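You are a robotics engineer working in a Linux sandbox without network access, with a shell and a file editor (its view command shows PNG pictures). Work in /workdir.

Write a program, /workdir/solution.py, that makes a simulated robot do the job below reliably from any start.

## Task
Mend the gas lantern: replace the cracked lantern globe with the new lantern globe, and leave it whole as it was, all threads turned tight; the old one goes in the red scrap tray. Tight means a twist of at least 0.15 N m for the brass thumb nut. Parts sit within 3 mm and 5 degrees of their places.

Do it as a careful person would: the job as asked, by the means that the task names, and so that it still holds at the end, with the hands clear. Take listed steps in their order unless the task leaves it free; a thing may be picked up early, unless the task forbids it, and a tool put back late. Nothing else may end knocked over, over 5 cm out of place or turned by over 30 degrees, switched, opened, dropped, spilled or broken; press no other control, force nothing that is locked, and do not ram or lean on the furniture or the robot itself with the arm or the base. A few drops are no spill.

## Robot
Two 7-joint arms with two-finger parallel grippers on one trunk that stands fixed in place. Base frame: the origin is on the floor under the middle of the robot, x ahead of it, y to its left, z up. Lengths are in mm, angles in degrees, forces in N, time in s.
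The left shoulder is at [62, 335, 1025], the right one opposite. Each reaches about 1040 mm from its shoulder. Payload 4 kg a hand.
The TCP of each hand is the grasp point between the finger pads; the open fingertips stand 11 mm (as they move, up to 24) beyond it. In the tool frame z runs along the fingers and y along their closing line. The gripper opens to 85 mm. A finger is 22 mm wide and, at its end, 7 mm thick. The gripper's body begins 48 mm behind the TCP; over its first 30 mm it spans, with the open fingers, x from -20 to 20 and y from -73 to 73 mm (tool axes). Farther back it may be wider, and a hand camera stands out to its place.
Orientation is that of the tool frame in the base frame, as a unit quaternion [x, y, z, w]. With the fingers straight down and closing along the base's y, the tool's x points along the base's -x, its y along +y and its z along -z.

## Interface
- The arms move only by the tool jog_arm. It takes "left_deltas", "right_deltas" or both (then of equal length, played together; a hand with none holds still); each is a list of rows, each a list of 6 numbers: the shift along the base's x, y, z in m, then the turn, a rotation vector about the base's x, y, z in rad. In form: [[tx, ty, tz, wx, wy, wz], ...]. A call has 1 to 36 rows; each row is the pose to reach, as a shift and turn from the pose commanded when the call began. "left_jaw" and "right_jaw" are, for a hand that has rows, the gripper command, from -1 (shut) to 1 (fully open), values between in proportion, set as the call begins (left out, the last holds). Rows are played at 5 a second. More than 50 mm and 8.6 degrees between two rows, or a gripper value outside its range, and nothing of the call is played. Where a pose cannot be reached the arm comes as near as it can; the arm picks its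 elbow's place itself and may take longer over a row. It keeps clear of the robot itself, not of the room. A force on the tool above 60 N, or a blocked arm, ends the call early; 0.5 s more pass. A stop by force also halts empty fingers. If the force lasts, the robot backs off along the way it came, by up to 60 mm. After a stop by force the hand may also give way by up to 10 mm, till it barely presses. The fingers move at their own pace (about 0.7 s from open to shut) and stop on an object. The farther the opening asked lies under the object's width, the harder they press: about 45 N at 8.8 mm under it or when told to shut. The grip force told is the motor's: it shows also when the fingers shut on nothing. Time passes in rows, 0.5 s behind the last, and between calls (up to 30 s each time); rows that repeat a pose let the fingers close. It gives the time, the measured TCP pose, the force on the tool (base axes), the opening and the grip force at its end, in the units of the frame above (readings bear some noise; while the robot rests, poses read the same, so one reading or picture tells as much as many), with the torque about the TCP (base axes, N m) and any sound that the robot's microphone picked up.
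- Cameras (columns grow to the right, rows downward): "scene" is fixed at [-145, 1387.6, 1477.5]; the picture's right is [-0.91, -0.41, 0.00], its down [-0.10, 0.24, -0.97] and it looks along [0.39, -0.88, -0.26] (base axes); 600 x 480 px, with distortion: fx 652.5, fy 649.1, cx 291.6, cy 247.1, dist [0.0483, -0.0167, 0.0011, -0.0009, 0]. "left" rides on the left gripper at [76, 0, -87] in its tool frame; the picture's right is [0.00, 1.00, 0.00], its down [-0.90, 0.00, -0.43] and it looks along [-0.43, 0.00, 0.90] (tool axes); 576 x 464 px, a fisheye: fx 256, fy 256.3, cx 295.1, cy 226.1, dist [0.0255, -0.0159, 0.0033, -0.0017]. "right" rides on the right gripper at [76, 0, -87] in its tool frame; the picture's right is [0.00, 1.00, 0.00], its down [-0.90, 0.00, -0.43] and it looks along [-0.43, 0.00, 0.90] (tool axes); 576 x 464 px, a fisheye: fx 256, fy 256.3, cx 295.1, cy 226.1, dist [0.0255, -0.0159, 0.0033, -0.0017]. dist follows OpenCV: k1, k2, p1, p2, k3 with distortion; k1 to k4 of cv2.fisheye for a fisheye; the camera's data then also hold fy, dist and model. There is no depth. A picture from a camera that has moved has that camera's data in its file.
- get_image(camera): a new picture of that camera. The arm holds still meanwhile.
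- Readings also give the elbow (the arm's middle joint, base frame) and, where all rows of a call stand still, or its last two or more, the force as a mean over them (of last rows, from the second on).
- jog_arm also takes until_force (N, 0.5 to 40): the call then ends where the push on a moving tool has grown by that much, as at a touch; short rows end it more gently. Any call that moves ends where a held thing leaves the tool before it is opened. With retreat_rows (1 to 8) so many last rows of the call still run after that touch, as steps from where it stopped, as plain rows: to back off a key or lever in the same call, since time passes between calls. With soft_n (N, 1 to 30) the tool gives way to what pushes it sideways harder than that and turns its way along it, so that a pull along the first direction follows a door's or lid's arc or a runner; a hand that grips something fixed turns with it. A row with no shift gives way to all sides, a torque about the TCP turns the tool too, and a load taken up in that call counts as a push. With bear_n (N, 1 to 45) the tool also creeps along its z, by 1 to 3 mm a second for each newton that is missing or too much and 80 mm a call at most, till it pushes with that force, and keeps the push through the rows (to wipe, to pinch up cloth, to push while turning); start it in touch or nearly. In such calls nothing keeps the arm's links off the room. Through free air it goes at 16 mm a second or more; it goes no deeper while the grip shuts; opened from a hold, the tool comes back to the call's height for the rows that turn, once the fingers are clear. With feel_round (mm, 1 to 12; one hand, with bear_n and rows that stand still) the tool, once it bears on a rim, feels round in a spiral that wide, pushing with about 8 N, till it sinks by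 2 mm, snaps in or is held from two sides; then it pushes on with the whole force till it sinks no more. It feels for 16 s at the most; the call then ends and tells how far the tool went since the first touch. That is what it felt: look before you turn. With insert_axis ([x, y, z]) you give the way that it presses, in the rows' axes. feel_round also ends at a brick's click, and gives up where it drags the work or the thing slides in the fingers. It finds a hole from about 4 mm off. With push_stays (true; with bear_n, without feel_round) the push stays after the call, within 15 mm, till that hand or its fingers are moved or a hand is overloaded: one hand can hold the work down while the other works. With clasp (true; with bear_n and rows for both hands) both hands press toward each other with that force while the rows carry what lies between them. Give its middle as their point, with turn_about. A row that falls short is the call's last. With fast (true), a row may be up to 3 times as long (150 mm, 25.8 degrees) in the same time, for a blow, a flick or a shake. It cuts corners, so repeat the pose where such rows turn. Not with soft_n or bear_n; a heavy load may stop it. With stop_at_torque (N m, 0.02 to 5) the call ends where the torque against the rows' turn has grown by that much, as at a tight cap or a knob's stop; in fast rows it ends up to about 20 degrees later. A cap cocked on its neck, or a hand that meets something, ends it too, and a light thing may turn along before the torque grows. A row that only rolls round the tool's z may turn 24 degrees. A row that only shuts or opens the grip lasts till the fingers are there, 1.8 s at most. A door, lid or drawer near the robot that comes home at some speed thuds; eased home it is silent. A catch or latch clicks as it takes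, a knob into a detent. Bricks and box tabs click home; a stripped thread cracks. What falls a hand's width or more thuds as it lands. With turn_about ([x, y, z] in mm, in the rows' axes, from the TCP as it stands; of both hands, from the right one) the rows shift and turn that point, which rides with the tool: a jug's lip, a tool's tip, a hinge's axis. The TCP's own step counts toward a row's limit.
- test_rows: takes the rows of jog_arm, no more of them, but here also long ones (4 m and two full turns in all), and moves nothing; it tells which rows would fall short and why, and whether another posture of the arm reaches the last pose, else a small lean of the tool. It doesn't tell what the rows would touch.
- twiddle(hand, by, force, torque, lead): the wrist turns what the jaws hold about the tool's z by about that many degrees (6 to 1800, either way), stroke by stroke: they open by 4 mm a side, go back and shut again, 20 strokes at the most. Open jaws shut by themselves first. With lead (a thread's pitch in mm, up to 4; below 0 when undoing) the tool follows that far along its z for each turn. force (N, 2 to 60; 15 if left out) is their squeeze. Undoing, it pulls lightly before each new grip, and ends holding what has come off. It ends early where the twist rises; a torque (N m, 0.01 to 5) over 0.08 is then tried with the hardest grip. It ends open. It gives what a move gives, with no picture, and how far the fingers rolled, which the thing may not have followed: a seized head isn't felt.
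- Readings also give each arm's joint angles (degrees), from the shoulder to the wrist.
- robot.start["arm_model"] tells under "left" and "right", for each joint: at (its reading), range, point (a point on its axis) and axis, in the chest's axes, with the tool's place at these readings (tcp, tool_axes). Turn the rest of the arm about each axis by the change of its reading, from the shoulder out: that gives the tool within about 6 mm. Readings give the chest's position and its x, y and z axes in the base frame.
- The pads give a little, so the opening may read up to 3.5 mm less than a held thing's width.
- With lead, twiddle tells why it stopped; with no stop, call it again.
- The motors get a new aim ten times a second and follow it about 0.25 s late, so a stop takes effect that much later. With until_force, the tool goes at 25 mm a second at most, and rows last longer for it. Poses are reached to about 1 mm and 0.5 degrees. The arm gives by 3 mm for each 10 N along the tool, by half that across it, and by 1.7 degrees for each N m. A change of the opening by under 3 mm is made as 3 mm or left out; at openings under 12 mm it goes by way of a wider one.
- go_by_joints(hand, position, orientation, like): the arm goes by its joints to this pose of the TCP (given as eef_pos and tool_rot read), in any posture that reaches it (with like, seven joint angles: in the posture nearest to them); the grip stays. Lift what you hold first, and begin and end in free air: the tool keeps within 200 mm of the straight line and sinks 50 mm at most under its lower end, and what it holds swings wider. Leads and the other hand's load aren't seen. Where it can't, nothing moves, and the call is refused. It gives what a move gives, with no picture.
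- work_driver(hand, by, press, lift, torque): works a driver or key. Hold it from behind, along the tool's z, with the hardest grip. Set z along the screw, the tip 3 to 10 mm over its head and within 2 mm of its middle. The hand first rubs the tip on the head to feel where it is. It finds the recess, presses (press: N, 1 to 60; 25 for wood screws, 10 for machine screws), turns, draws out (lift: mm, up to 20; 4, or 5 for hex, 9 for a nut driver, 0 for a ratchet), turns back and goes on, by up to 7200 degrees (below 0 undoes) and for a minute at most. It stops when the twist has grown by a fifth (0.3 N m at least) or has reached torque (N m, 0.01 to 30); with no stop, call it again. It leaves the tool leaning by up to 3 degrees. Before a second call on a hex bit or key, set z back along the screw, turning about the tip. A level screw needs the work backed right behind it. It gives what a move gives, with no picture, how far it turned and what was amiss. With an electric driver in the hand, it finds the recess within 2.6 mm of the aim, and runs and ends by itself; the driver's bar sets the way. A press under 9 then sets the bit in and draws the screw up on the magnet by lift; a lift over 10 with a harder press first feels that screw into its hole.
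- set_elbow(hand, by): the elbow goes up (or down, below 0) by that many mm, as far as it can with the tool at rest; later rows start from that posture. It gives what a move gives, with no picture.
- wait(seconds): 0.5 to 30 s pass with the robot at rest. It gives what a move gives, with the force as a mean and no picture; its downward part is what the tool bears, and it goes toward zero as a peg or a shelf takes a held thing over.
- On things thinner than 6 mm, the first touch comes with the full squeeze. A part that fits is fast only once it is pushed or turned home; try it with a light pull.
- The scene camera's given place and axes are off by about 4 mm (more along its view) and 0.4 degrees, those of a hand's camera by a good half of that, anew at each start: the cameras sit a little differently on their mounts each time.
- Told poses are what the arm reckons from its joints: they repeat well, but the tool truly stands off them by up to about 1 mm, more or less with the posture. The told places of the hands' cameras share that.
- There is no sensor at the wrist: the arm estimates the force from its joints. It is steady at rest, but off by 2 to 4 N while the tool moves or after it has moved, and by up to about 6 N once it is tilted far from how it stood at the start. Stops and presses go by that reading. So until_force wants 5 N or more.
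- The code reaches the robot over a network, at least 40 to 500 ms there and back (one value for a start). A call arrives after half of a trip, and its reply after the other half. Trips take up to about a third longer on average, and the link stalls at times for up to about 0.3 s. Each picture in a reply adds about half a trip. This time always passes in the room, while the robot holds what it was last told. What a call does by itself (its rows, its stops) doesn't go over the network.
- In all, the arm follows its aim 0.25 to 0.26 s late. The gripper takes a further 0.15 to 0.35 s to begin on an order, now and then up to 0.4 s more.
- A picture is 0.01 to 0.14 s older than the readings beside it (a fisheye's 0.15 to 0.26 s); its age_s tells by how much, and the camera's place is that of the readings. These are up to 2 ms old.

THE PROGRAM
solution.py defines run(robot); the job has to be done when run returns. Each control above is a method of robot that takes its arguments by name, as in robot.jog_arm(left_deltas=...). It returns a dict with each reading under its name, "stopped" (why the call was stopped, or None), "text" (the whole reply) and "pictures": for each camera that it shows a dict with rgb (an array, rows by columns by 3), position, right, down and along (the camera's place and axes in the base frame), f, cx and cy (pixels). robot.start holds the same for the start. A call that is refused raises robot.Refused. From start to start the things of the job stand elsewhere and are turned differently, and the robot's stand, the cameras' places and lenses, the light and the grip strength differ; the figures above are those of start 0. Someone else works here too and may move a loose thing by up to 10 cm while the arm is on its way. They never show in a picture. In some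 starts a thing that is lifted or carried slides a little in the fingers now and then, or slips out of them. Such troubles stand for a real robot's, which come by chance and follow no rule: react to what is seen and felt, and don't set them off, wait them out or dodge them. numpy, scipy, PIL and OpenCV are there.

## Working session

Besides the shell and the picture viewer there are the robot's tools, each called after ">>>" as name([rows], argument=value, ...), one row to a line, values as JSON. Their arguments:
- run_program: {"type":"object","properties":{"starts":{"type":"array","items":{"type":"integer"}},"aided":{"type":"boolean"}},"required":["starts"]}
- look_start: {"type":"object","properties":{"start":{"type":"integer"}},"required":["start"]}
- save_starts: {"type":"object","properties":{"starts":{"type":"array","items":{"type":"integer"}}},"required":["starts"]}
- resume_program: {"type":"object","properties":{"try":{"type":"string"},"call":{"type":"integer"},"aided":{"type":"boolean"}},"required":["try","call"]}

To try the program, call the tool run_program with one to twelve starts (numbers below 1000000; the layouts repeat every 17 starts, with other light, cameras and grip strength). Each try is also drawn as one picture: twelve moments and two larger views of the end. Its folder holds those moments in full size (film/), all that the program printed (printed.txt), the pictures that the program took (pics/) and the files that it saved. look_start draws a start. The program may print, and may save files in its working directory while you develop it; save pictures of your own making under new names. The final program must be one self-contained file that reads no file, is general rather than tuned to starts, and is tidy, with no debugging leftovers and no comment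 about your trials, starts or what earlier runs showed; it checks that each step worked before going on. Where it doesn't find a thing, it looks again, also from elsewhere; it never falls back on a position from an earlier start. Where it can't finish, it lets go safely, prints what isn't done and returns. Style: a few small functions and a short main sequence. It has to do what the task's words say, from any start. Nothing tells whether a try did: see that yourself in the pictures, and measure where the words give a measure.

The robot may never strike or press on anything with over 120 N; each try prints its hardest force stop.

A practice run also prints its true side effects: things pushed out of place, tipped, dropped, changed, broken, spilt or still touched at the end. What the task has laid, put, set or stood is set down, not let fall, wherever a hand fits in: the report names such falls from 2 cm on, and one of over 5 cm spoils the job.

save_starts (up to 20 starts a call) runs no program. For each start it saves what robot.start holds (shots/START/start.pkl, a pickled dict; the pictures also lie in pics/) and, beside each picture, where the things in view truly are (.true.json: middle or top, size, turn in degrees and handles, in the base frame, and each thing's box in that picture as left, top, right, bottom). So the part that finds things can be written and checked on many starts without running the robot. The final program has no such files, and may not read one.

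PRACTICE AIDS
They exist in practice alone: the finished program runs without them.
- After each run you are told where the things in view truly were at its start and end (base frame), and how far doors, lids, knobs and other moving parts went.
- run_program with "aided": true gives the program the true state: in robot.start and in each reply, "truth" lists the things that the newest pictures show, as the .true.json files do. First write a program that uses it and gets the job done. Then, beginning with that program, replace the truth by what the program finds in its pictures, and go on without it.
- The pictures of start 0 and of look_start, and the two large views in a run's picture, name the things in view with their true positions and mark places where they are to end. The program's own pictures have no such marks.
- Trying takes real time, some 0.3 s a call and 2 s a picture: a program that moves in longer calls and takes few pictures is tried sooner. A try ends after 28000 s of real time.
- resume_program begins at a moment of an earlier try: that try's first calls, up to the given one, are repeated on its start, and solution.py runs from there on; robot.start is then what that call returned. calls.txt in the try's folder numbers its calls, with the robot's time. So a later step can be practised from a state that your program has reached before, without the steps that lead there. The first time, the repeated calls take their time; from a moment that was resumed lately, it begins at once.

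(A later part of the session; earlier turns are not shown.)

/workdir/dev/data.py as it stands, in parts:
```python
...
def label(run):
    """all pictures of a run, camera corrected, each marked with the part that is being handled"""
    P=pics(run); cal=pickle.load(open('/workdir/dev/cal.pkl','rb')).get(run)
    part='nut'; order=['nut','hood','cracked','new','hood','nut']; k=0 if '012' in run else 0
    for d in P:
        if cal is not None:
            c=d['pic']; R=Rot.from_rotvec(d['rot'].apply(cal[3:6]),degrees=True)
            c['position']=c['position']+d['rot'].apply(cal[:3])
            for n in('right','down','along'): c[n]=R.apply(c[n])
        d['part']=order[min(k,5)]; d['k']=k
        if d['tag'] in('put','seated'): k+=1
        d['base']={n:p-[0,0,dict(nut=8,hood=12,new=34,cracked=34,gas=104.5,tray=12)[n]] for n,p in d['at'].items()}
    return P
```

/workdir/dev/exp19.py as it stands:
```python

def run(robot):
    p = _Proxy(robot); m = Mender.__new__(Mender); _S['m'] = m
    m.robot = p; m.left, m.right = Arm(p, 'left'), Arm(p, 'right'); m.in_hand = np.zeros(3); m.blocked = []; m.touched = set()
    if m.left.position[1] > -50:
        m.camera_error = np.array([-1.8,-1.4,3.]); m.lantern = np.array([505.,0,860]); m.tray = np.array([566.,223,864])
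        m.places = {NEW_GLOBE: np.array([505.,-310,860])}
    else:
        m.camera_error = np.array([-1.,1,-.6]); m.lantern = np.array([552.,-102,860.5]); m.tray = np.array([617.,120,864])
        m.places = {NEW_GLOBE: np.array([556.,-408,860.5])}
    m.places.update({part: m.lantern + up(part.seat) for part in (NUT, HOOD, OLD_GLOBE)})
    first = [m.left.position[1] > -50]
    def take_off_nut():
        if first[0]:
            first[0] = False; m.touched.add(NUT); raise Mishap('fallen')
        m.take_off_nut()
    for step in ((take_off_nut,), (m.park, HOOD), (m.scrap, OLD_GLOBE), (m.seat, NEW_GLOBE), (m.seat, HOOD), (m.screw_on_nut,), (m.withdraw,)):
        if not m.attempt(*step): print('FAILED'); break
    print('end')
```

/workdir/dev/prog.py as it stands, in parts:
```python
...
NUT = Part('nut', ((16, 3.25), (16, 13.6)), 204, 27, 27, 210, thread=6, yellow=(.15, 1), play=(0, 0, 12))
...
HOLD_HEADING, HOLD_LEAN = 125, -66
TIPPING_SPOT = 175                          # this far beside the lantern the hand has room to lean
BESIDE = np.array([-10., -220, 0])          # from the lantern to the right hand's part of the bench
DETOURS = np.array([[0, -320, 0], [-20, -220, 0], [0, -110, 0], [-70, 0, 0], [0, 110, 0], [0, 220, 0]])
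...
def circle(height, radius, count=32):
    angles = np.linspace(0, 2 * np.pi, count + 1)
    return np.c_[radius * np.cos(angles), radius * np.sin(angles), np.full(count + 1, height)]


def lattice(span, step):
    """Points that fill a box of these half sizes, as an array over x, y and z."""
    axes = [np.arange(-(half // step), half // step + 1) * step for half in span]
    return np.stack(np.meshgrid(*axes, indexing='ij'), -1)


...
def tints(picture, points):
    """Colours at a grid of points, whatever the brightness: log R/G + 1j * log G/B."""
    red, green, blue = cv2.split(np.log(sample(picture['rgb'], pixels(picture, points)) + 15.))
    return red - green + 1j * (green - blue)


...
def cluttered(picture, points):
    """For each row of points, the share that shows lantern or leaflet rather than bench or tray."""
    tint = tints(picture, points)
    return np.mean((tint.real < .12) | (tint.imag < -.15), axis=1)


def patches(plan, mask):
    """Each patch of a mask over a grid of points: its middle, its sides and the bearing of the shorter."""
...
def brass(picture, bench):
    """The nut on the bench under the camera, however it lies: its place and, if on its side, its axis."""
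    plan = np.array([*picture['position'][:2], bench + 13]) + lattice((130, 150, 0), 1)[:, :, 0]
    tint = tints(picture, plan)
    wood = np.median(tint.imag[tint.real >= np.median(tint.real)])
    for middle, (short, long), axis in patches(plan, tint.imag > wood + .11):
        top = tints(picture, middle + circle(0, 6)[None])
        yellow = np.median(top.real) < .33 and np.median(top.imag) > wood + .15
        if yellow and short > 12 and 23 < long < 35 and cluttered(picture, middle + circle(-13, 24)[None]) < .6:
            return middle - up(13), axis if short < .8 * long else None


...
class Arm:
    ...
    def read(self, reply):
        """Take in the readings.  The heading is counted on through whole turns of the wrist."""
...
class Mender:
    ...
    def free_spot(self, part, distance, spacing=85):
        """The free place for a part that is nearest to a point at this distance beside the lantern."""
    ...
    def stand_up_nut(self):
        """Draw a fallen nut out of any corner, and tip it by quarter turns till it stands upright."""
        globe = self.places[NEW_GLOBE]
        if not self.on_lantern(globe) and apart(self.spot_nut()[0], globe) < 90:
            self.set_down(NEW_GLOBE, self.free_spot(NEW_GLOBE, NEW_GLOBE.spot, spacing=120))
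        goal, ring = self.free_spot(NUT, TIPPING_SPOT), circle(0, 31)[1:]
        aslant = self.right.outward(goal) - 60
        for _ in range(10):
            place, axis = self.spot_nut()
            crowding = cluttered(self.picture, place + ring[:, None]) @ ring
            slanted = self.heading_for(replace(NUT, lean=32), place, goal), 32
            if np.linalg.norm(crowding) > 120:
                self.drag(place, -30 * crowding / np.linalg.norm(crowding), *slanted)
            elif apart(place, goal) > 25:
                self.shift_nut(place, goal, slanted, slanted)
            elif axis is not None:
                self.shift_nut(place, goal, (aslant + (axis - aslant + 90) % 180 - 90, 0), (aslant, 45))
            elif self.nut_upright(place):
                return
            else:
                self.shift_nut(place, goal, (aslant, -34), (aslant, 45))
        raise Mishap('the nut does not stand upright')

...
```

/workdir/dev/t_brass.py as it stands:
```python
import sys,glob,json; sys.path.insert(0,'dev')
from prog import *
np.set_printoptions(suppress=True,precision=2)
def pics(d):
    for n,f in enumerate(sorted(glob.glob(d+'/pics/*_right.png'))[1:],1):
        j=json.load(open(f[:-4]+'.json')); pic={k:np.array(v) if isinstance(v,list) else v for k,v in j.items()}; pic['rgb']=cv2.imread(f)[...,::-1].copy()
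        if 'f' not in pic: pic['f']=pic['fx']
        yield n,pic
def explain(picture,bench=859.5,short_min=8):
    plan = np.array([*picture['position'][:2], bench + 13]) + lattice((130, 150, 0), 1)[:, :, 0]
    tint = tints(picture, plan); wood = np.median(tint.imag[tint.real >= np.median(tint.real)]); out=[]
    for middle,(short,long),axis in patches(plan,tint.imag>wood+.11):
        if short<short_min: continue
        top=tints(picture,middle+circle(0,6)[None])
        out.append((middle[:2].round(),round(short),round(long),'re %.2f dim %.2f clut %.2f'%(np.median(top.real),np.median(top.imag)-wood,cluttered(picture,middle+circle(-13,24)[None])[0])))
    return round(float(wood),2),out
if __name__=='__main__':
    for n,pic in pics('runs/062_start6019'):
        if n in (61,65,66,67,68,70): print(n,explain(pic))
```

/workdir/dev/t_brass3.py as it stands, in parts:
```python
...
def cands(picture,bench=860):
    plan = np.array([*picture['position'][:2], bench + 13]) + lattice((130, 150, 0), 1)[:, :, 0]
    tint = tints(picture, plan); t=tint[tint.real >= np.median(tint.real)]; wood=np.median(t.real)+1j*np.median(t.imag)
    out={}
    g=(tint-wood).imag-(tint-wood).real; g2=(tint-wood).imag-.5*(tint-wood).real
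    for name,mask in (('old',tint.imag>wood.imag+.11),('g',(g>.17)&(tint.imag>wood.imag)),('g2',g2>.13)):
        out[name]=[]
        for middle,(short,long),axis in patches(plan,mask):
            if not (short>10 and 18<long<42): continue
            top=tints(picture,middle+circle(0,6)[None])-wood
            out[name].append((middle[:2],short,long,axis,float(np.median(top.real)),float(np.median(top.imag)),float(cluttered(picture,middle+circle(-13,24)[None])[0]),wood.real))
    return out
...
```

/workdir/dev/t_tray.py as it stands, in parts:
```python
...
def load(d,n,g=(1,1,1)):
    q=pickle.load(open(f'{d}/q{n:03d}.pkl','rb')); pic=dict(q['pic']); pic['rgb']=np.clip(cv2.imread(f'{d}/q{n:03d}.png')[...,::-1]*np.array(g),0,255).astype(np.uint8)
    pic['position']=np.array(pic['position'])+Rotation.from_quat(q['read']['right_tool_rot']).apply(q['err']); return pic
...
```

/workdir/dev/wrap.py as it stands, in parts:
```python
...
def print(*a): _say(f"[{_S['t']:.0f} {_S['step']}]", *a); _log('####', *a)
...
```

```bash
cd /workdir && sed -i 's/float(cluttered(picture,middle+circle(-13,24)\[None\])\[0\]),wood.real))/float(cluttered(picture,middle+circle(-13,24)[None])[0]),wood))/' dev/t_brass3.py && python3 dev/t_brass3.py && python3 - <<'EOF'
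import pickle,numpy as np
np.set_printoptions(suppress=True,precision=2,linewidth=200)
res=pickle.load(open('tmp/brass3.pkl','rb'))
F=[];T=[]
for f,cam,nut,tilt,c in res:
    for m,s,l,ax,dr,di,cl,w in c['old']:
        if cl>=.6 or not (s>12 and 23<l<35): continue
        (T if 850<nut[2]<900 and np.linalg.norm(m-nut[:2])<14 else F).append((di+w.imag-dr-w.real,dr+w.real,di+w.imag,s,l,cl,f[5:],m.round(),nut))
for x in sorted(F,key=lambda x:-x[0])[:10]: print(np.array(x[:6]),*x[6:])
print('true', np.percentile([x[0] for x in T],[0,1,5,50,95,100])); 
for x in sorted(T,key=lambda x:x[0])[:5]: print(np.array(x[:6]),*x[6:])
EOF
python3 - <<'EOF'
# the same measure on the unaided tries, for more colour casts
import sys,glob; sys.path.insert(0,'/workdir/dev')
from prog import *
from t_brass import pics
vals=[]
for d in sorted(glob.glob('/workdir/runs/06[024]_*')+glob.glob('/workdir/runs/05[34]_*')):
    for n,p in pics(d):
        if p['position'][2]<1205: continue
        plan = np.array([*p['position'][:2], 873]) + lattice((130, 150, 0), 1)[:, :, 0]
        tint = tints(p, plan); wood = np.median(tint.imag[tint.real >= np.median(tint.real)])
        for middle,(short,long),axis in patches(plan,tint.imag>wood+.11):
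            if short>12 and 23<long<35 and cluttered(p, middle + circle(-13, 24)[None]) < .6:
                top=tints(p,middle+circle(0,6)[None]); vals.append(np.median(top.imag-top.real))
h,e=np.histogram(vals,np.arange(-.2,.5,.03)); print(dict(zip(e.round(2).tolist(),h.tolist())))
EOF
```

```text
82 1959
[ 0.32  0.17  0.49 27.   30.    0.  ] 071_start7010/q042.pkl [ 512. -234.] [ 554. -313.  890.]
[ 0.32  0.16  0.47 28.28 28.28  0.  ] 071_start7010/q044.pkl [ 513. -239.] [ 554. -313.  890.]
[ 0.31  0.15  0.46 27.58 28.99  0.  ] 071_start7010/q043.pkl [ 514. -240.] [ 554. -313.  890.]
[ 0.3   0.15  0.45 27.   29.    0.  ] 071_start7010/q045.pkl [ 512. -238.] [ 554. -313.  890.]
[ 0.08  0.26  0.34 21.   28.    0.  ] 022_start21/q054.pkl [423. 151.] [ 504. -262.  868.]
[ 0.08  0.26  0.34 14.   27.    0.52] 043_start2012/q034.pkl [ 540. -132.] [ 557. -311.  868.]
[ 0.07  0.32  0.4  15.56 25.46  0.15] 065_start7010/q054.pkl [ 568. -380.] [ 555. -310.  868.]
[ 0.07  0.33  0.4  12.03 32.53  0.18] 065_start7010/q054.pkl [ 587. -356.] [ 555. -310.  868.]
[ 0.07  0.3   0.37 19.68 24.15  0.  ] 050_start2019/q042.pkl [422. 167.] [ 506. -260.  868.]
[ 0.07  0.27  0.34 16.38 34.55  0.  ] 022_start13/q033.pkl [476. 224.] [ 587. -133.  873.]
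true [0.19 0.27 0.28 0.31 0.34 0.44]
[ 0.19  0.26  0.45 14.   25.    0.  ] 029_start13/q024.pkl [ 534. -126.] [ 534. -117.  868.]
[ 0.24  0.26  0.5  20.88 28.26  0.24] 063_start6019/q005.pkl [563.  11.] [559.  11. 872.]
[ 0.26  0.27  0.53 21.02 26.83  0.21] 063_start6019/q006.pkl [563.  12.] [559.  11. 872.]
[ 0.26  0.26  0.52 22.81 26.39  0.21] 063_start6019/q007.pkl [562.  12.] [559.  11. 871.]
[ 0.27  0.19  0.46 19.   25.    0.42] 025_start13/q032.pkl [ 598. -113.] [ 597. -117.  873.]
{-0.2: 1, -0.17: 0, -0.14: 0, -0.11: 0, -0.08: 8, -0.05: 98, -0.02: 181, 0.01: 59, 0.04: 17, 0.07: 1, 0.1: 0, 0.13: 0, 0.16: 0, 0.19: 0, 0.22: 4, 0.25: 7, 0.28: 155, 0.31: 273, 0.34: 35, 0.37: 14, 0.4: 0, 0.43: 0, 0.46: 0}
```

```bash
cd /workdir && python3 - <<'EOF'
s=open('dev/prog.py').read()
def rep(a,b):
    global s
    assert s.count(a)==1,(s.count(a),a)
    s=s.replace(a,b)
rep("yellow = np.median(top.real) < .33 and np.median(top.imag) > wood + .15","yellow = np.median(top.imag - top.real) > .15")
rep('''TIPPING_SPOT = 175                          # this far beside the lantern the hand has room to lean
''','''TIPPING_SPOT, LEANING_ROOM = 175, 120       # this far from the lantern and from a globe the hand can lean
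''')
rep("NEW_GLOBE.spot, spacing=120))","NEW_GLOBE.spot, LEANING_ROOM))")
rep("self.free_spot(NUT, TIPPING_SPOT), circle","self.free_spot(NUT, TIPPING_SPOT, LEANING_ROOM), circle")
open('dev/prog.py','w').write(s)
EOF
cat dev/prog.py dev/wrap.py dev/exp19.py > solution.py; python3 -c "import solution" && rm -f log.txt
```

```text
(no output)
```

>>> resume_program(try="064_start7007", call=145, aided=true)

```text
start 7007: the program ran to its end; ended at 542 s after 115 calls; force stops 0; side effects: gl globe is still touched; picture: runs/072_start7007/film.png
truly, at the start (base frame, mm): new lantern globe middle [474.0, -146.0, 894.0], turned 155.0 degrees; lantern hood middle [505.0, 0.0, 1046.0], turned -90.0 degrees; brass thumb nut middle [505.0, 0.0, 1066.0], turned -90.0 degrees; cracked lantern globe middle [505.0, 0.0, 1006.0], turned -90.0 degrees; red scrap tray top [566.0, 223.0, 864.0], turned -107.0 degrees; purple gas lantern middle [505.0, 0.0, 964.0], turned -90.0 degrees; lantern leaflet middle [694.0, -130.0, 993.0], turned -90.0 degrees; red scrap tray middle [566.0, 223.0, 872.0], turned -107.0 degrees
truly, at the end (base frame, mm): 
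truly, parts that move: roti press handle turns from 0 (shut) to 80 (open) degrees: -0 at the start, -0 to -0 on the way, -0 at the end; pressure lamp air pump slides from 0 (shut) to 35 (open) mm: -0 at the start, -0 to -0 on the way, -0 at the end; pressure lamp spark button slides from 0 (shut) to 4 (open) mm: -0 at the start, -0 to -0 on the way, -0 at the end; pressure lamp fuel valve turns from 0 (shut) to 120 (open) degrees: 0 at the start, 0 to 0 on the way, 0 at the end; coconut press plate slides from 0 (shut) to 122 (open) mm: 0 at the start, 0 to 0 on the way, 0 at the end; coconut press screw wheel turns from 0 (shut) to 360 (open) degrees: 0 at the start, 0 to 0 on the way, 0 at the end
[306 take_off_nut ] Mishap: fallen.
[401 take_off_nut ] Mishap: the right arm was stopped.
[402 take_off_nut ] Mishap: the right arm was stopped.
[477 take_off_nut ] Mishap: the fingers missed the nut.
[478 take_off_nut ] Mishap: the right arm was stopped.
[542 take_off_nut ] Mishap: the fingers missed the nut.
[542 take_off_nut ] FAILED
[542 take_off_nut ] end
```

>>> resume_program(try="064_start7010", call=193, aided=true)

```text
start 7010: the program ran to its end; ended at 1340 s after 477 calls; force stops 0; side effects: none; picture: runs/073_start7010/film.png
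truly, at the start (base frame, mm): new lantern globe middle [560.0, -248.0, 894.0], turned -122.0 degrees; lantern hood middle [555.0, -100.0, 1046.0], turned -90.0 degrees; brass thumb nut middle [555.0, -100.0, 1066.0], turned -90.0 degrees; cracked lantern globe middle [555.0, -100.0, 1006.0], turned -90.0 degrees; red scrap tray top [617.0, 120.0, 864.0], turned -127.0 degrees; purple gas lantern middle [555.0, -100.0, 964.0], turned -90.0 degrees; lantern leaflet middle [733.0, -233.0, 993.0], turned -88.0 degrees
truly, at the end (base frame, mm): new lantern globe middle [553.0, -102.0, 1006.0], turned -121.0 degrees; lantern hood middle [553.0, -103.0, 1046.0], turned -92.0 degrees; brass thumb nut middle [553.0, -102.0, 1066.0], turned -34.0 degrees; cracked lantern globe middle [615.0, 123.0, 898.0], turned -95.0 degrees; red scrap tray top [617.0, 120.0, 864.0], turned -127.0 degrees; purple gas lantern middle [553.0, -102.0, 964.0], turned -88.0 degrees; lantern leaflet middle [734.0, -233.0, 993.0], turned -88.0 degrees
truly, parts that move: roti press handle turns from 0 (shut) to 80 (open) degrees: -0 at the start, -0 to -0 on the way, -0 at the end; pressure lamp air pump slides from 0 (shut) to 35 (open) mm: -0 at the start, -0 to -0 on the way, -0 at the end; pressure lamp spark button slides from 0 (shut) to 4 (open) mm: -0 at the start, -0 to -0 on the way, -0 at the end; pressure lamp fuel valve turns from 0 (shut) to 120 (open) degrees: 0 at the start, 0 to 0 on the way, 0 at the end; coconut press plate slides from 0 (shut) to 122 (open) mm: 0 at the start, 0 to 0 on the way, 0 at the end; coconut press screw wheel turns from 0 (shut) to 360 (open) degrees: 0 at the start, 0 to 0 on the way, 0 at the end
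[412 take_off_nut ] Mishap: the fingers missed the nut.
[751 take_off_nut ] Mishap: the nut does not stand upright.
[801 take_off_nut ] SLIDE [ 0.5  0.5 -6.1]
[802 take_off_nut ] TCP [   1.1 -209.9   47.9]
[802 take_off_nut ] Mishap: the nut slipped out.
[830 take_off_nut ] Mishap: the right arm was stopped.
[940 park hood] SLIDE [ 0.1 -3.4 -5.1]
[1340 withdraw ] end
```

```bash
cd /workdir && cat > dev/t_tr.py <<'EOF'
import sys,glob,pickle,re
d=sys.argv[1]; lo,hi=int(sys.argv[2]),int(sys.argv[3]); n=0
for line in open(d+'/log.txt'):
    m=re.match(r'c(\d+) ',line)
    if m: n=int(m[1])
    if not lo<=n<=hi or line.startswith('    top'): continue
    m=re.match(r'  pic (\d+)',line)
    if m:
        t=pickle.load(open(f'{d}/q{int(m[1]):03d}.pkl','rb'))['truth']; g=lambda k:(lambda x: x and [*map(int,x['centre']),x['tilt']])(t.get(k))
        print(' pic',m[1],'nut',g('brass thumb nut'),'globe',g('new lantern globe')); continue
    line=re.sub(r' F \[[^]]*\]','',line); line=re.sub(r'^(c\d+) [\d.]+',r'\1',line); line=line.replace("{'until_force': 6}",'feel'); line=re.sub(r' +',' ',line)
    if len(sys.argv)<5: line=re.sub(r' j \[[^]]*\]','',line)
    print(line.rstrip()[:150])
EOF
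python3 dev/t_tr.py runs/072_start7007 34 115
```

```text
c34 r [ 514.3 -330.6 945.6] h23 l30 w 55.9
c35 r [ 554.2 -202.7 930.2] h23 l30 w 55.9
 pic 13 nut [477, -295, 868, 180] globe [552, -203, 916, 0]
 gauge new globe [-0.3 -0.5 -0.9] True
c37 r [ 555.2 -202.7 908.3] h23 l30 w 55.9 feel STOP
c38 r [ 554.7 -202.8 908.3] h23 l30 w 55.9 feel STOP
 lower new globe [ 48. -202. 0.] 0.7 signed -0.7
c39 r [ 554.8 -202.7 908.4] h23 l30 w 78.0
c40 r [ 554.4 -203.6 1127.9] h23 l30 w 78.0
c41 r [ 422.9 -239. 1128. ] h15 l0 w 85.3
 pic 14 nut [477, -295, 868, 180] globe [553, -202, 894, 0]
 sight new globe (130, 150, 0) [ 553.9 -205. 860. ] 1.07 err [ 0.9 -3. 0. ] tilt 0 age 0
c43 r [ 403.9 -303.7 1127.7] h5 l-1 w 85.3
 pic 15 nut [477, -295, 868, 180] globe [553, -202, 894, 0]
c45 r [ 477.7 -296.7 1128.6] h76 l32 w 47.3
c46 r [ 477.1 -296.6 989.9] h76 l32 w 47.3
c47 r [ 475.8 -305.2 888.3] h76 l32 w 47.3 feel
c48 r [ 476.1 -304.8 888.5] h76 l32 w 26.0
c49 r [ 475.2 -305.6 909.5] h76 l32 w 0.0 STOP stopped in row 3 (right hand): the held thing left the tool; the commanded pose is now the measured one
#### Mishap: the right arm was stopped.
c50 r [ 474.5 -305.9 934.2] h76 l32 w 0.0 STOP stopped in row 1 (right hand): the held thing left the tool; the commanded pose is now the measured one
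#### Mishap: the right arm was stopped.
c51 r [ 474.2 -306.4 1127.9] h76 l32 w 0.0
c52 l [ 329.3 378.8 1200.1] h125 l-20 w 85.3
c53 l [ 330. 379.8 1199.7] h125 l-20 w 85.3
c54 r [ 445. -47.4 1126.8] h37 l-0 w 84.8
 pic 16 nut [478, -295, 868, 179] globe [553, -202, 894, 0]
 sight nut (5, 5, 6) None 1.10 true [ 478. -295. 860.] tilt 179 age 10
c56 r [ 402.5 -302.8 1129.7] h5 l0 w 84.8
 pic 17 nut [478, -295, 868, 179] globe [553, -202, 894, 0]
c58 r [ 347. -102.6 1179.6] h39 l0 w 84.8
c59 r [ 422.7 -241.1 1128. ] h14 l-0 w 84.8
 pic 18 nut [478, -295, 868, 179] globe [553, -202, 894, 0]
 sight new globe (130, 150, 0) [ 554.2 -204.5 860. ] 1.05 err [ 1.2 -2.5 0. ] tilt 0 age 19
c61 r [ 346.7 -100.9 1180.4] h40 l0 w 84.8
c62 r [ 401.5 -302.3 1127.5] h5 l-0 w 84.8
 pic 19 nut [478, -295, 868, 179] globe [553, -202, 894, 0]
c64 r [ 478.5 -295.7 1128.6] h76 l32 w 46.8
c65 r [ 478.1 -295.3 989.8] h76 l32 w 46.8
c66 r [ 476.6 -304.9 887.8] h76 l32 w 46.8 feel
c67 r [ 476.6 -304.7 887.8] h76 l32 w 26.0
c68 r [ 476. -304.3 910.2] h76 l32 w 26.0
c69 r [ 446.8 -155.8 910. ] h76 l32 w 26.0
c70 r [ 448.5 -147.4 915.4] h76 l32 w 26.0
c71 r [ 447.1 -154.4 887.5] h76 l32 w 26.0 feel STOP
c72 r [ 447.1 -154.4 887.5] h76 l32 w 26.0 feel STOP
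 lower loose nut [ -58. -146. 0.] 4.5 signed 4.5
c73 r [ 447.1 -154.4 887.5] h76 l32 w 46.8
c74 r [ 446.7 -154.1 1128. ] h76 l32 w 46.8
c75 r [ 380.8 -180.8 1128.7] h26 l0 w 84.8
 pic 20 nut [449, -144, 868, 180] globe [553, -202, 894, 0]
c77 r [ 450.7 -145.3 929.4] h26 l-0 w 84.8
 pic 21 nut [449, -144, 868, 180] globe [553, -202, 894, 0]
 sight nut (12, 12, 0) [ 451.8 -145.1 860. ] 1.11 err [ 2.8 -1.1 0. ] tilt 180 age 9
c79 r [ 450.6 -145.3 1128.2] h-34 l0 w 46.8
c80 r [ 451. -145.2 990.4] h-34 l-34 w 46.8
c81 r [ 457.7 -150.1 900. ] h-34 l-34 w 46.8 feel STOP
c82 r [ 458.2 -150.6 895.9] h-34 l-34 w 46.8 feel STOP
c83 r [ 459.4 -151.3 899.7] h-34 l-34 w 0.0
#### Mishap: the fingers missed the nut.
c84 r [ 457.2 -151.2 970.4] h-34 l-23 w 0.0 STOP stopped in row 3 (right hand): the held thing left the tool; the commanded pose is now the measured o
#### Mishap: the right arm was stopped.
c85 r [ 456.8 -151.3 1127.8] h-35 l-0 w 0.0
c86 l [ 330. 380. 1199.8] h125 l-20 w 85.3
c87 l [ 330.1 380. 1199.8] h125 l-20 w 85.3
c88 r [ 446.7 -47.3 1128.4] h37 l0 w 84.8
 pic 22 nut [445, -141, 868, 180] globe [556, -210, 894, 0]
 sight nut (5, 5, 6) None 1.08 true [ 445. -141. 860.] tilt 180 age 0
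c90 r [ 381.7 -178.4 1127.6] h26 l-0 w 84.8
 pic 23 nut [445, -141, 868, 180] globe [556, -210, 894, 0]
c92 r [ 423.1 -241.1 1127.8] h15 l0 w 84.8
 pic 24 nut [445, -141, 868, 180] globe [556, -210, 894, 0]
 sight new globe (130, 150, 0) [ 556.5 -212.3 860. ] 1.03 err [ 0.5 -2.3 0. ] tilt 0 age 0
c94 r [ 378.4 -176.2 1128.4] h26 l0 w 84.8
 pic 25 nut [445, -141, 868, 180] globe [556, -210, 894, 0]
c96 r [ 446. -142.4 1128.4] h72 l32 w 46.8
c97 r [ 446. -143.3 989.4] h72 l32 w 46.8
c98 r [ 442.4 -151.1 887.9] h72 l32 w 46.8 feel
c99 r [ 442.3 -151.1 887.9] h72 l32 w 26.0
c100 r [ 443. -151.6 910.3] h72 l32 w 26.0
c101 r [ 472. -131.6 909.9] h72 l32 w 26.0
c102 r [ 474.1 -123.5 915.4] h72 l32 w 26.0
c103 r [ 472.3 -129.8 888.2] h72 l32 w 26.0 feel STOP
c104 r [ 472.3 -129.5 888.2] h72 l32 w 26.0 feel STOP
 lower loose nut [ -32. -122. 0.] 5.2 signed 5.2
c105 r [ 472.3 -129.5 888.2] h72 l32 w 46.8
c106 r [ 472.4 -129.7 1127.8] h72 l32 w 46.8
c107 r [ 406.6 -158.6 1127.6] h27 l-0 w 84.8
 pic 26 nut [475, -120, 868, 180] globe [556, -210, 894, 0]
c109 r [ 476.6 -121.2 930.2] h27 l-0 w 84.8
 pic 27 nut [542, -73, 868, 180] globe [556, -210, 894, 0]
 sight nut (12, 12, 0) None 0.36 true [542. -73. 860.] tilt 180 age 0
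c111 r [ 475.8 -121.3 1128.8] h-33 l0 w 46.8
c112 r [ 476.5 -121.8 989.3] h-33 l-34 w 46.8
c113 r [ 483.6 -125.3 905.8] h-32 l-33 w 46.8 feel STOP
c114 r [ 483.9 -125.1 904.7] h-32 l-33 w 46.8 feel STOP
c115 r [ 483.2 -125. 905.6] h-32 l-33 w 0.0
#### Mishap: the fingers missed the nut.
#### FAILED
#### end
```

View /workdir/runs/072_start7007/film.png

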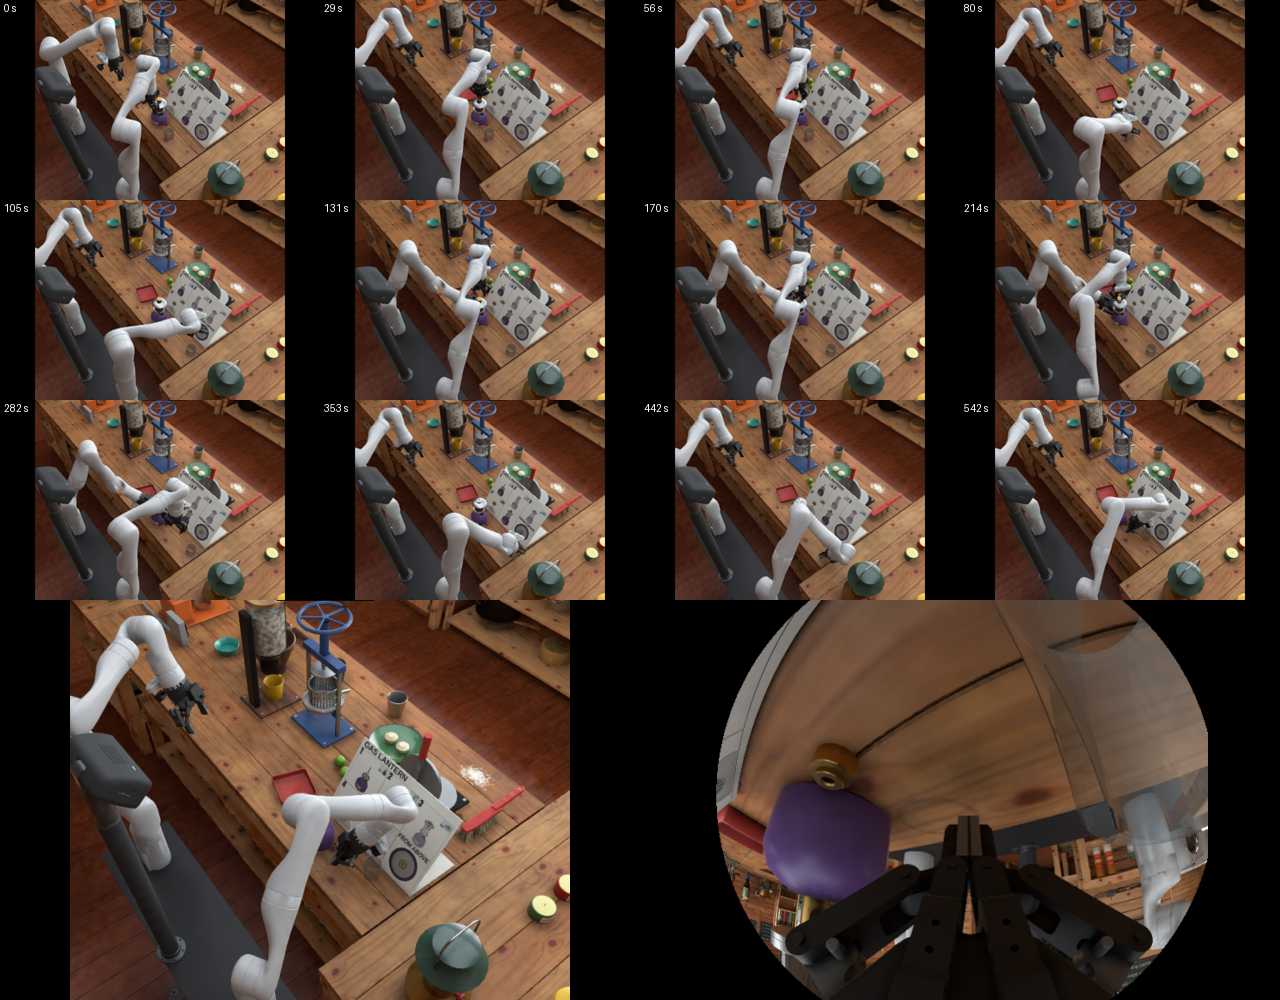

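```bash
cd /workdir; cp dev/prog.py solution.py; wc -l dev/prog.py; sed -n 1,430p dev/prog.py
```

```text
846 dev/prog.py
"""Mend the gas lantern: swap its cracked globe for the new one.

The right hand does the work and finds things with its camera; the left hand
steadies the lantern while the nut is turned.  Lengths are in mm, angles in
degrees.  The place of a thing is the middle of its underside.
"""
from contextlib import suppress
from dataclasses import dataclass, field, replace

import cv2
import numpy as np
from scipy.spatial.transform import Rotation


class Mishap(Exception):
    """A step did not go as it should and has to be tried again."""


@dataclass(frozen=True)
class Part:
    name: str
    outline: tuple = field(compare=False)       # its rims as seen from above: (height, radius)
    seat: float                 # its height over the bench when it is laid on the lantern
    grip: float                 # the TCP's height over its underside when it is held
    width: float                # the opening when it is held
    spot: float                 # how far beside the lantern it waits
    thread: float = 0           # how far it screws down from its seat
    lean: float = 0             # the hand leans to stay off the lantern's rod
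    yellow: tuple = (-9, 9)     # bounds of log G/B on its top
    distinct: float = .7        # the score that tells it from the lantern's own rims
    play: tuple = (5, 5, 12)    # how far it can shift in the fingers

    @property
    def radius(self):
        return max(radius for _, radius in self.outline)

    @property
    def height(self):
        return self.outline[0][0]

    @property
    def jaw(self):
        return self.width + 20


NUT = Part('nut', ((16, 3.25), (16, 13.6)), 204, 27, 27, 210, thread=6, yellow=(.15, 1), play=(0, 0, 12))
HOOD = Part('hood', ((24, 3.25), (24, 15), (0, 44.4)), 174, 37, 29, 115, yellow=(-.25, .15))
NEW_GLOBE = Part('new globe', ((68, 29), (68, 26), (0, 26)), 112, 48, 57.5, 310,
                 lean=30, distinct=.92, play=(5, 5, 40))
OLD_GLOBE = replace(NEW_GLOBE, name='cracked globe', lean=35)
UPTURNED_HOOD = replace(HOOD, outline=((24, 44.4), (11, 3.25)))
COLLAR = ((16, 8),)                         # the rim that shows on an upturned nut

ROD, TIGHT_NUT, WAIST = 209, 198, 116       # heights over the bench
CANISTER, WAIST_WIDTH = 108, 70             # diameters
ROD_TIP = ((ROD, 1.7), (ROD, 3.3))
LANTERN_TOPS = (ROD_TIP + ((118, 35.2), (112, 30)),     # bare, with a globe on, with the hood on
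                ((ROD, 3.3), (180, 29), (180, 26), (112, 26)),
                ROD_TIP + ((198, 15), (174, 44.4)))
PITCH, STROKE, TIGHT = 1, 300, .25          # mm a turn, degrees a stroke, N m
TUG = 4                                     # a lift that frees a loose nut from the start of its thread
TRAY_SIDE, TRAY_RIM, TRAY_FLOOR = 130, 22, 4
PURPLE, RED = .25 - .45j, .66 + 0j
NOMINAL_BENCH = 860                         # its true height is measured by touch

SHUT_TIPS = 24.3                            # shut fingertips stand this far beyond the TCP
CAMERA = np.array([76., 0, -87])            # in the tool frame
STANDBY = np.array([330., 380, 1200])       # the left hand's place in free air
REST = np.array([-160., -100, 320])         # the right hand's, from the lantern
HOLD_HEADING, HOLD_LEAN = 125, -66
TIPPING_SPOT, LEANING_ROOM = 175, 120       # this far from the lantern and from a globe the hand can lean
BESIDE = np.array([-10., -220, 0])          # from the lantern to the right hand's part of the bench
DETOURS = np.array([[0, -320, 0], [-20, -220, 0], [0, -110, 0], [-70, 0, 0], [0, 110, 0], [0, 220, 0]])
BERTH, HEADROOM = 112, 22                   # a carried part's way round the lantern's axis, and over things
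SURE = .72                                  # an outline with this score is really there
TRIES = 6


# ---------------------------------------------------------------- geometry

def up(height):
    return np.array([0., 0., height])


def apart(a, b):
    """Level distance."""
    return np.linalg.norm((a - b)[..., :2], axis=-1)


def bearing(vector):
    return np.degrees(np.arctan2(vector[1], vector[0]))


def attitude(heading, lean):
    """Fingers down and the camera toward heading, then the fingers tipped that way by lean."""
    return Rotation.from_euler('xyz', [180, -lean, heading], degrees=True)


def circle(height, radius, count=32):
    angles = np.linspace(0, 2 * np.pi, count + 1)
    return np.c_[radius * np.cos(angles), radius * np.sin(angles), np.full(count + 1, height)]


def lattice(span, step):
    """Points that fill a box of these half sizes, as an array over x, y and z."""
    axes = [np.arange(-(half // step), half // step + 1) * step for half in span]
    return np.stack(np.meshgrid(*axes, indexing='ij'), -1)


def footprint(heading, lean):
    """Level offsets from the TCP that the gripper's body, the camera and the wrist cover."""
    blocks = (((20, 80, 0), up(-55)), ((30, 30, 0), CAMERA), ((40, 40, 0), up(-150)))
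    bulk = np.vstack([middle + lattice(span, 10).reshape(-1, 3) for span, middle in blocks])
    return attitude(heading, lean).apply(bulk) * [1, 1, 0]


# ------------------------------------------------------------------ vision

def pixels(picture, points):
    """Where points show in a fisheye picture, as column + 1j * row."""
    axes = np.array([picture['right'], picture['down'], picture['along']])
    x, y, z = np.moveaxis((points - picture['position']) @ axes.T, -1, 0)
    off_axis = np.hypot(x, y) + 1e-9
    angle = np.arctan2(off_axis, z)
    scale = angle * np.polyval([*picture['dist'][::-1], 1], angle ** 2) / off_axis
    return picture['cx'] + picture['f'] * scale * x + 1j * (picture['cy'] + picture['fy'] * scale * y)


def sample(image, at):
    return cv2.remap(image, at.real.astype(np.float32), at.imag.astype(np.float32), cv2.INTER_LINEAR)


def tints(picture, points):
    """Colours at a grid of points, whatever the brightness: log R/G + 1j * log G/B."""
    red, green, blue = cv2.split(np.log(sample(picture['rgb'], pixels(picture, points)) + 15.))
    return red - green + 1j * (green - blue)


def edges(picture):
    """Strength and doubled direction of the edges, evened out for local contrast."""
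    red, green, blue = cv2.split(np.log(picture['rgb'].astype(np.float32) + 15))
    layers = np.dstack([(red + 2 * green + blue) / 4, blue - red, 2 * (green - red)])
    layers = cv2.GaussianBlur(layers, (0, 0), .7)
    slope = (cv2.Scharr(layers, -1, 1, 0) + 1j * cv2.Scharr(layers, -1, 0, 1)) / 32
    contrast = cv2.GaussianBlur((abs(slope) ** 2).sum(2), (0, 0), 2.5) + .012 ** 2
    grain = (slope ** 2).sum(2) / contrast
    grain /= np.sqrt(abs(grain) + 1e-9)
    return np.dstack([grain.real, grain.imag]).astype(np.float32)


def rim_scores(picture, grain, rim, places):
    """How well the picture's edges run along a rim put at each of the places."""
    at = pixels(picture, places[:, None] + circle(*rim, 32 if rim[1] > 5 else 16))
    tangent = np.exp(2j * np.angle(np.gradient(at, axis=1)))
    edge = sample(grain, at)
    return -(edge[..., 0] * tangent.real + edge[..., 1] * tangent.imag).mean(1)


def anywhere(places):
    return True


def fit(picture, outline, guess, span, allowed=anywhere):
    """The allowed place within span of guess where an outline fits best, and its score."""
    grain = edges(picture)
    step = np.linalg.norm(guess + up(outline[0][0]) - picture['position']) / picture['f']
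    for _ in range(3):
        places = guess + lattice(span, step).reshape(-1, 3)
        scores = np.hstack([allowed(some) * np.mean([rim_scores(picture, grain, rim, some) for rim in outline], 0)
                            for some in np.array_split(places, len(places) // 20000 + 1)])
        guess = places[scores.argmax()]
        span, step = np.sign(span) * step * 1.5, step / 3
    return guess, scores.max()


def best_of(picture, outlines, guess, reach):
    """Which of some outlines fits best on the level of guess, with its place and score."""
    fits = [(outline, *fit(picture, outline, guess, (reach, reach, 0))) for outline in outlines]
    return max(fits, key=lambda found: found[2])


def sight(picture, part, guess, span, allowed=anywhere, sure=SURE):
    """The part's place within span of guess, or None if it is not to be seen there."""
    place, score = fit(picture, part.outline, guess, span, allowed)
    yellow = np.median(tints(picture, place + circle(part.height, 9)[None]).imag)
    return place if score > sure and part.yellow[0] < yellow < part.yellow[1] else None


def cluttered(picture, points):
    """For each row of points, the share that shows lantern or leaflet rather than bench or tray."""
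    tint = tints(picture, points)
    return np.mean((tint.real < .12) | (tint.imag < -.15), axis=1)


def patches(plan, mask):
    """Each patch of a mask over a grid of points: its middle, its sides and the bearing of the shorter."""
    step = plan[1, 0, 0] - plan[0, 0, 0]
    mask = cv2.medianBlur(mask.astype(np.uint8), 5)
    for border in cv2.findContours(mask, cv2.RETR_EXTERNAL, cv2.CHAIN_APPROX_SIMPLE)[0]:
        (column, row), sides, angle = cv2.minAreaRect(border)
        yield plan[0, 0] + [step * row, step * column, 0], step * np.sort(sides), 90 * (sides[0] < sides[1]) - angle


def best_patch(picture, tint, size, guess):
    """The patch of a colour, on the level of guess, that is nearest in size: its middle and its misfit."""
    plan = guess + lattice((260, 360, 0), 2)[:, :, 0]
    mask = abs(tints(picture, plan) - tint) < .17
    found = [(middle, abs(sides - size).max()) for middle, sides, _ in patches(plan, mask)]
    return min(found, key=lambda candidate: candidate[1], default=(guess, size))


def brass(picture, bench):
    """The nut on the bench under the camera, however it lies: its place and, if on its side, its axis."""
    plan = np.array([*picture['position'][:2], bench + 13]) + lattice((130, 150, 0), 1)[:, :, 0]
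    tint = tints(picture, plan)
    wood = np.median(tint.imag[tint.real >= np.median(tint.real)])
    for middle, (short, long), axis in patches(plan, tint.imag > wood + .11):
        top = tints(picture, middle + circle(0, 6)[None])
        yellow = np.median(top.imag - top.real) > .15
        if yellow and short > 12 and 23 < long < 35 and cluttered(picture, middle + circle(-13, 24)[None]) < .6:
            return middle - up(13), axis if short < .8 * long else None


def bare_bench(picture, middle):
    """A grid of points round middle, and how much bare wood surrounds each."""
    plan = middle + lattice((120, 190, 0), 2)[:, :, 0]
    tint = tints(picture, plan)
    shade = np.log(sample(picture['rgb'], pixels(picture, plan))[..., 1] + 15.)
    wood = np.median(tint.real) + 1j * np.median(tint.imag)
    bare = (abs(tint - wood) < .1) & (abs(shade - np.median(shade)) < .3)
    bare = np.pad(cv2.medianBlur(bare.astype(np.uint8), 21), 1)
    return plan, 2 * cv2.distanceTransform(bare, cv2.DIST_L2, 5)[1:-1, 1:-1]


# -------------------------------------------------------------------- arms

class Arm:
    def __init__(self, robot, name):
        self.robot, self.name = robot, name
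        self.side = 1 if name == 'left' else -1
        self.shoulder = np.array([62., 335 * self.side, 1025])
        self.load = None
        self.read(robot.start)

    def read(self, reply):
        """Take in the readings.  The heading is counted on through whole turns of the wrist."""
        self.position = np.array(reply[f'{self.name}_eef_pos'], float)
        self.rotation = Rotation.from_quat(reply[f'{self.name}_tool_rot'])
        self.width = reply[f'{self.name}_width']
        ahead, across, along = self.rotation.as_matrix().T
        joints, outward = reply[f'{self.name}_joint angles'], self.outward(self.position)
        self.wound = abs(joints[0] + self.side * outward) > 45      # the shoulder has strayed toward its end stop
        rough = outward - self.side * joints[6]
        self.heading = rough + (bearing(across) + 90 - rough + 180) % 360 - 180
        self.lean = np.degrees(np.arctan2(ahead[2], -along[2]))

    def outward(self, place):
        """The heading with the wrist in the middle of its range."""
        return bearing(place - self.shoulder)

    def move(self, shift=np.zeros(3), heading=None, lean=None, jaw=None, step=35, turn=7.5, **stops):
        """Turn the tool and take it through one or more shifts; tell whether the move was stopped."""
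        now = np.array([self.heading, self.lean])
        change = np.array([now[0] if heading is None else heading, now[1] if lean is None else lean]) - now
        if np.linalg.norm(change) > 36 * turn:
            self.move(shift / 2, *(now + change / 2), jaw=jaw, step=step)
            return self.move(shift / 2, heading, lean, step=step)
        origin = attitude(*now) if lean is None else self.rotation
        way = np.vstack([np.zeros(3), shift])
        marks = np.r_[0, np.linalg.norm(np.diff(way, axis=0), axis=1).cumsum()]
        count = min(36, 1 + int(max(marks[-1] / step, np.linalg.norm(change) / turn)))
        rows, last = [], np.zeros(3)
        for share in np.arange(1, count + 1) / count:
            short = (attitude(*(now + share * change)) * origin.inv()).as_rotvec()
            long = short * (1 - 2 * np.pi / max(np.linalg.norm(short), 1e-9))
            last = min(short, long, key=lambda vector: np.linalg.norm(vector - last))
            rows.append([*(np.interp(share * marks[-1], marks, axis) / 1000 for axis in way.T), *last])
        orders = {f'{self.name}_deltas': rows, **stops}
        if jaw is not None:
            orders[f'{self.name}_jaw'] = min(1, jaw / 42.5 - 1)
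            self.load = None
        reply = self.robot.jog_arm(**orders)
        self.read(reply)
        if self.load and (self.width < self.load.width - 8 or 'left the tool' in reply['text']):
            lost, self.load = self.load, None
            raise Mishap(f'the {lost.name} slipped out')
        if reply['stopped'] and not stops:
            raise Mishap(f'the {self.name} arm was stopped')
        return bool(reply['stopped'])

    def go(self, position, heading=None, lean=None, **options):
        return self.move(position - self.position, heading, lean, **options)

    def rest(self, position, heading, lean):
        """Go to a position in free air, and unwind the shoulder there if it has wound itself up."""
        self.go(position, heading, lean)
        outward = self.outward(position)
        plain = [-self.side * outward, 10, 0, 75, 0, 95, self.side * (outward - heading)]
        if self.wound:
            with suppress(self.robot.Refused):
                self.read(self.robot.go_by_joints(hand=self.name, position=position.tolist(), like=plain,
                                                  orientation=attitude(heading, lean).as_quat().tolist()))

    def feel(self, position):
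        """Creep toward a position; tell whether something is in the way.  A single stop may be mere friction."""
        return all(self.go(position, step=3, until_force=6) for _ in range(2))

    def grasp(self, part):
        self.move(jaw=0)
        if abs(self.width - part.width) > 5:
            raise Mishap(f'the fingers missed the {part.name}')


# ----------------------------------------------------------------- the job

class Mender:
    def __init__(self, robot):
        self.robot = robot
        self.left, self.right = Arm(robot, 'left'), Arm(robot, 'right')
        self.picture = robot.start['pictures']['right']
        self.camera_error = np.zeros(3)
        self.in_hand = np.zeros(3)      # the held part's place in the tool frame
        self.places = {}                # where each part was last known to be
        self.blocked = []               # places on the bench that would not take a part
        self.touched = set()            # the parts that a mishap in this step may have upset
        ahead = np.array([self.right.position[0] + 200, 0, NOMINAL_BENCH])
        self.lantern = best_patch(self.picture, PURPLE, CANISTER, ahead + up(50))[0] - up(50)
        self.tray = best_patch(robot.start['pictures']['left'], RED, TRAY_SIDE, self.lantern)[0]

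    def attempt(self, step, *arguments):
        """Do a step, starting over with an empty hand when it goes wrong."""
        self.touched.clear()
        for _ in range(TRIES):
            try:
                self.let_go()
                self.recover()
                step(*arguments)
                return True
            except (Mishap, self.robot.Refused) as mishap:
                print(f'Mishap: {mishap}.')
        return False

    # Looking

    def overhead(self, place):
        """The TCP's position over a place at which the hand and its load clear the lantern."""
        hang = -self.right.rotation.apply(self.in_hand)[2] if self.right.load else 0
        return np.array([*place[:2], self.lantern[2] + ROD + max(hang, 37) + HEADROOM])

    def rise(self):
        """Lift the hand clear, righting it if it is tipped back: the wrist cannot hold that high up."""
        arm = self.right
        if arm.position[2] < self.overhead(arm.position)[2] - 3:
            arm.go(self.overhead(arm.position), lean=0 if arm.lean < -10 else None)

    def rest(self):
        self.right.rest(self.lantern + REST, self.right.outward(self.lantern + REST), 0)

    def snap(self):
        picture = self.robot.get_image(camera='right')['pictures']['right']
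        position = picture['position'] + self.right.rotation.apply(self.camera_error)
        self.picture = {**picture, 'position': position}
        return self.picture

    def look(self, place):
        """A picture from straight above a place."""
        arm = self.right
        lean = arm.load.lean if arm.load else 30 * (apart(place, arm.shoulder) > 640)
        camera = attitude(arm.outward(place), lean).apply(CAMERA)
        self.rise()
        if arm.wound and not arm.load:
            self.rest()
        arm.go(self.overhead(place - camera), arm.outward(place), lean, jaw=None if arm.load else 85)
        return self.snap()

    def views(self, place):
        """Pictures of a place, first from above it and then from elsewhere."""
        others = sorted(self.lantern + DETOURS, key=lambda other: apart(other, place))
        return (self.look(spot) for spot in [place, *others])

    def on_lantern(self, place):
        return place[2] > self.lantern[2] + WAIST / 2

    def others_on_bench(self, part):
        return {other: place for other, place in self.places.items()
                if other != part and not self.on_lantern(place)}

    def find_lantern(self):
        for picture in self.views(self.lantern):
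            for reach in (12, 120):
                _, place, score = best_of(picture, LANTERN_TOPS, self.lantern, reach)
                if score > SURE:
                    if apart(place, picture['position']) > 12:
                        picture = self.look(place)
                    self.lantern = fit(picture, ROD_TIP, place, (4, 4, 0))[0]
                    return self.lantern
        raise Mishap('the lantern was not found')

    def find_tray(self):
        for picture in self.views(self.tray):
            rim = np.array([*self.tray[:2], self.lantern[2] + TRAY_RIM])
            middle, misfit = best_patch(picture, RED, TRAY_SIDE, rim)
            if misfit < 25:
                self.tray = middle - up(TRAY_RIM - TRAY_FLOOR)
                return self.tray
        raise Mishap('the tray was not found')

    def sight_on_bench(self, part):
        """The part's place on the bench in the last picture, or None.  It may have fallen over a smaller part."""
        def allowed(places):
            free = [apart(places, place) > other.radius
                    for other, place in self.others_on_bench(part).items() if other.radius >= part.radius]
            around = places[:, None] + circle(0, part.radius + 8, 8)
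            return np.all([*free, cluttered(self.picture, around) < .6], axis=0)

        below = np.array([*self.picture['position'][:2], self.lantern[2]])
        return sight(self.picture, part, below, (130, 150, 0), allowed)

    def seek_on_bench(self, part):
        for _ in self.views(self.places[part]):
            place = self.sight_on_bench(part)
            if place is not None and apart(place, self.picture['position']) > 40:
                place = sight(self.look(place), part, place, (8, 8, 0))
            if place is not None:
                return place

    def seek_on_lantern(self, part):
        seat = self.find_lantern() + up(part.seat - part.thread / 2)
        return sight(self.picture, part, seat, (5, 5, part.thread), sure=part.distinct)
```

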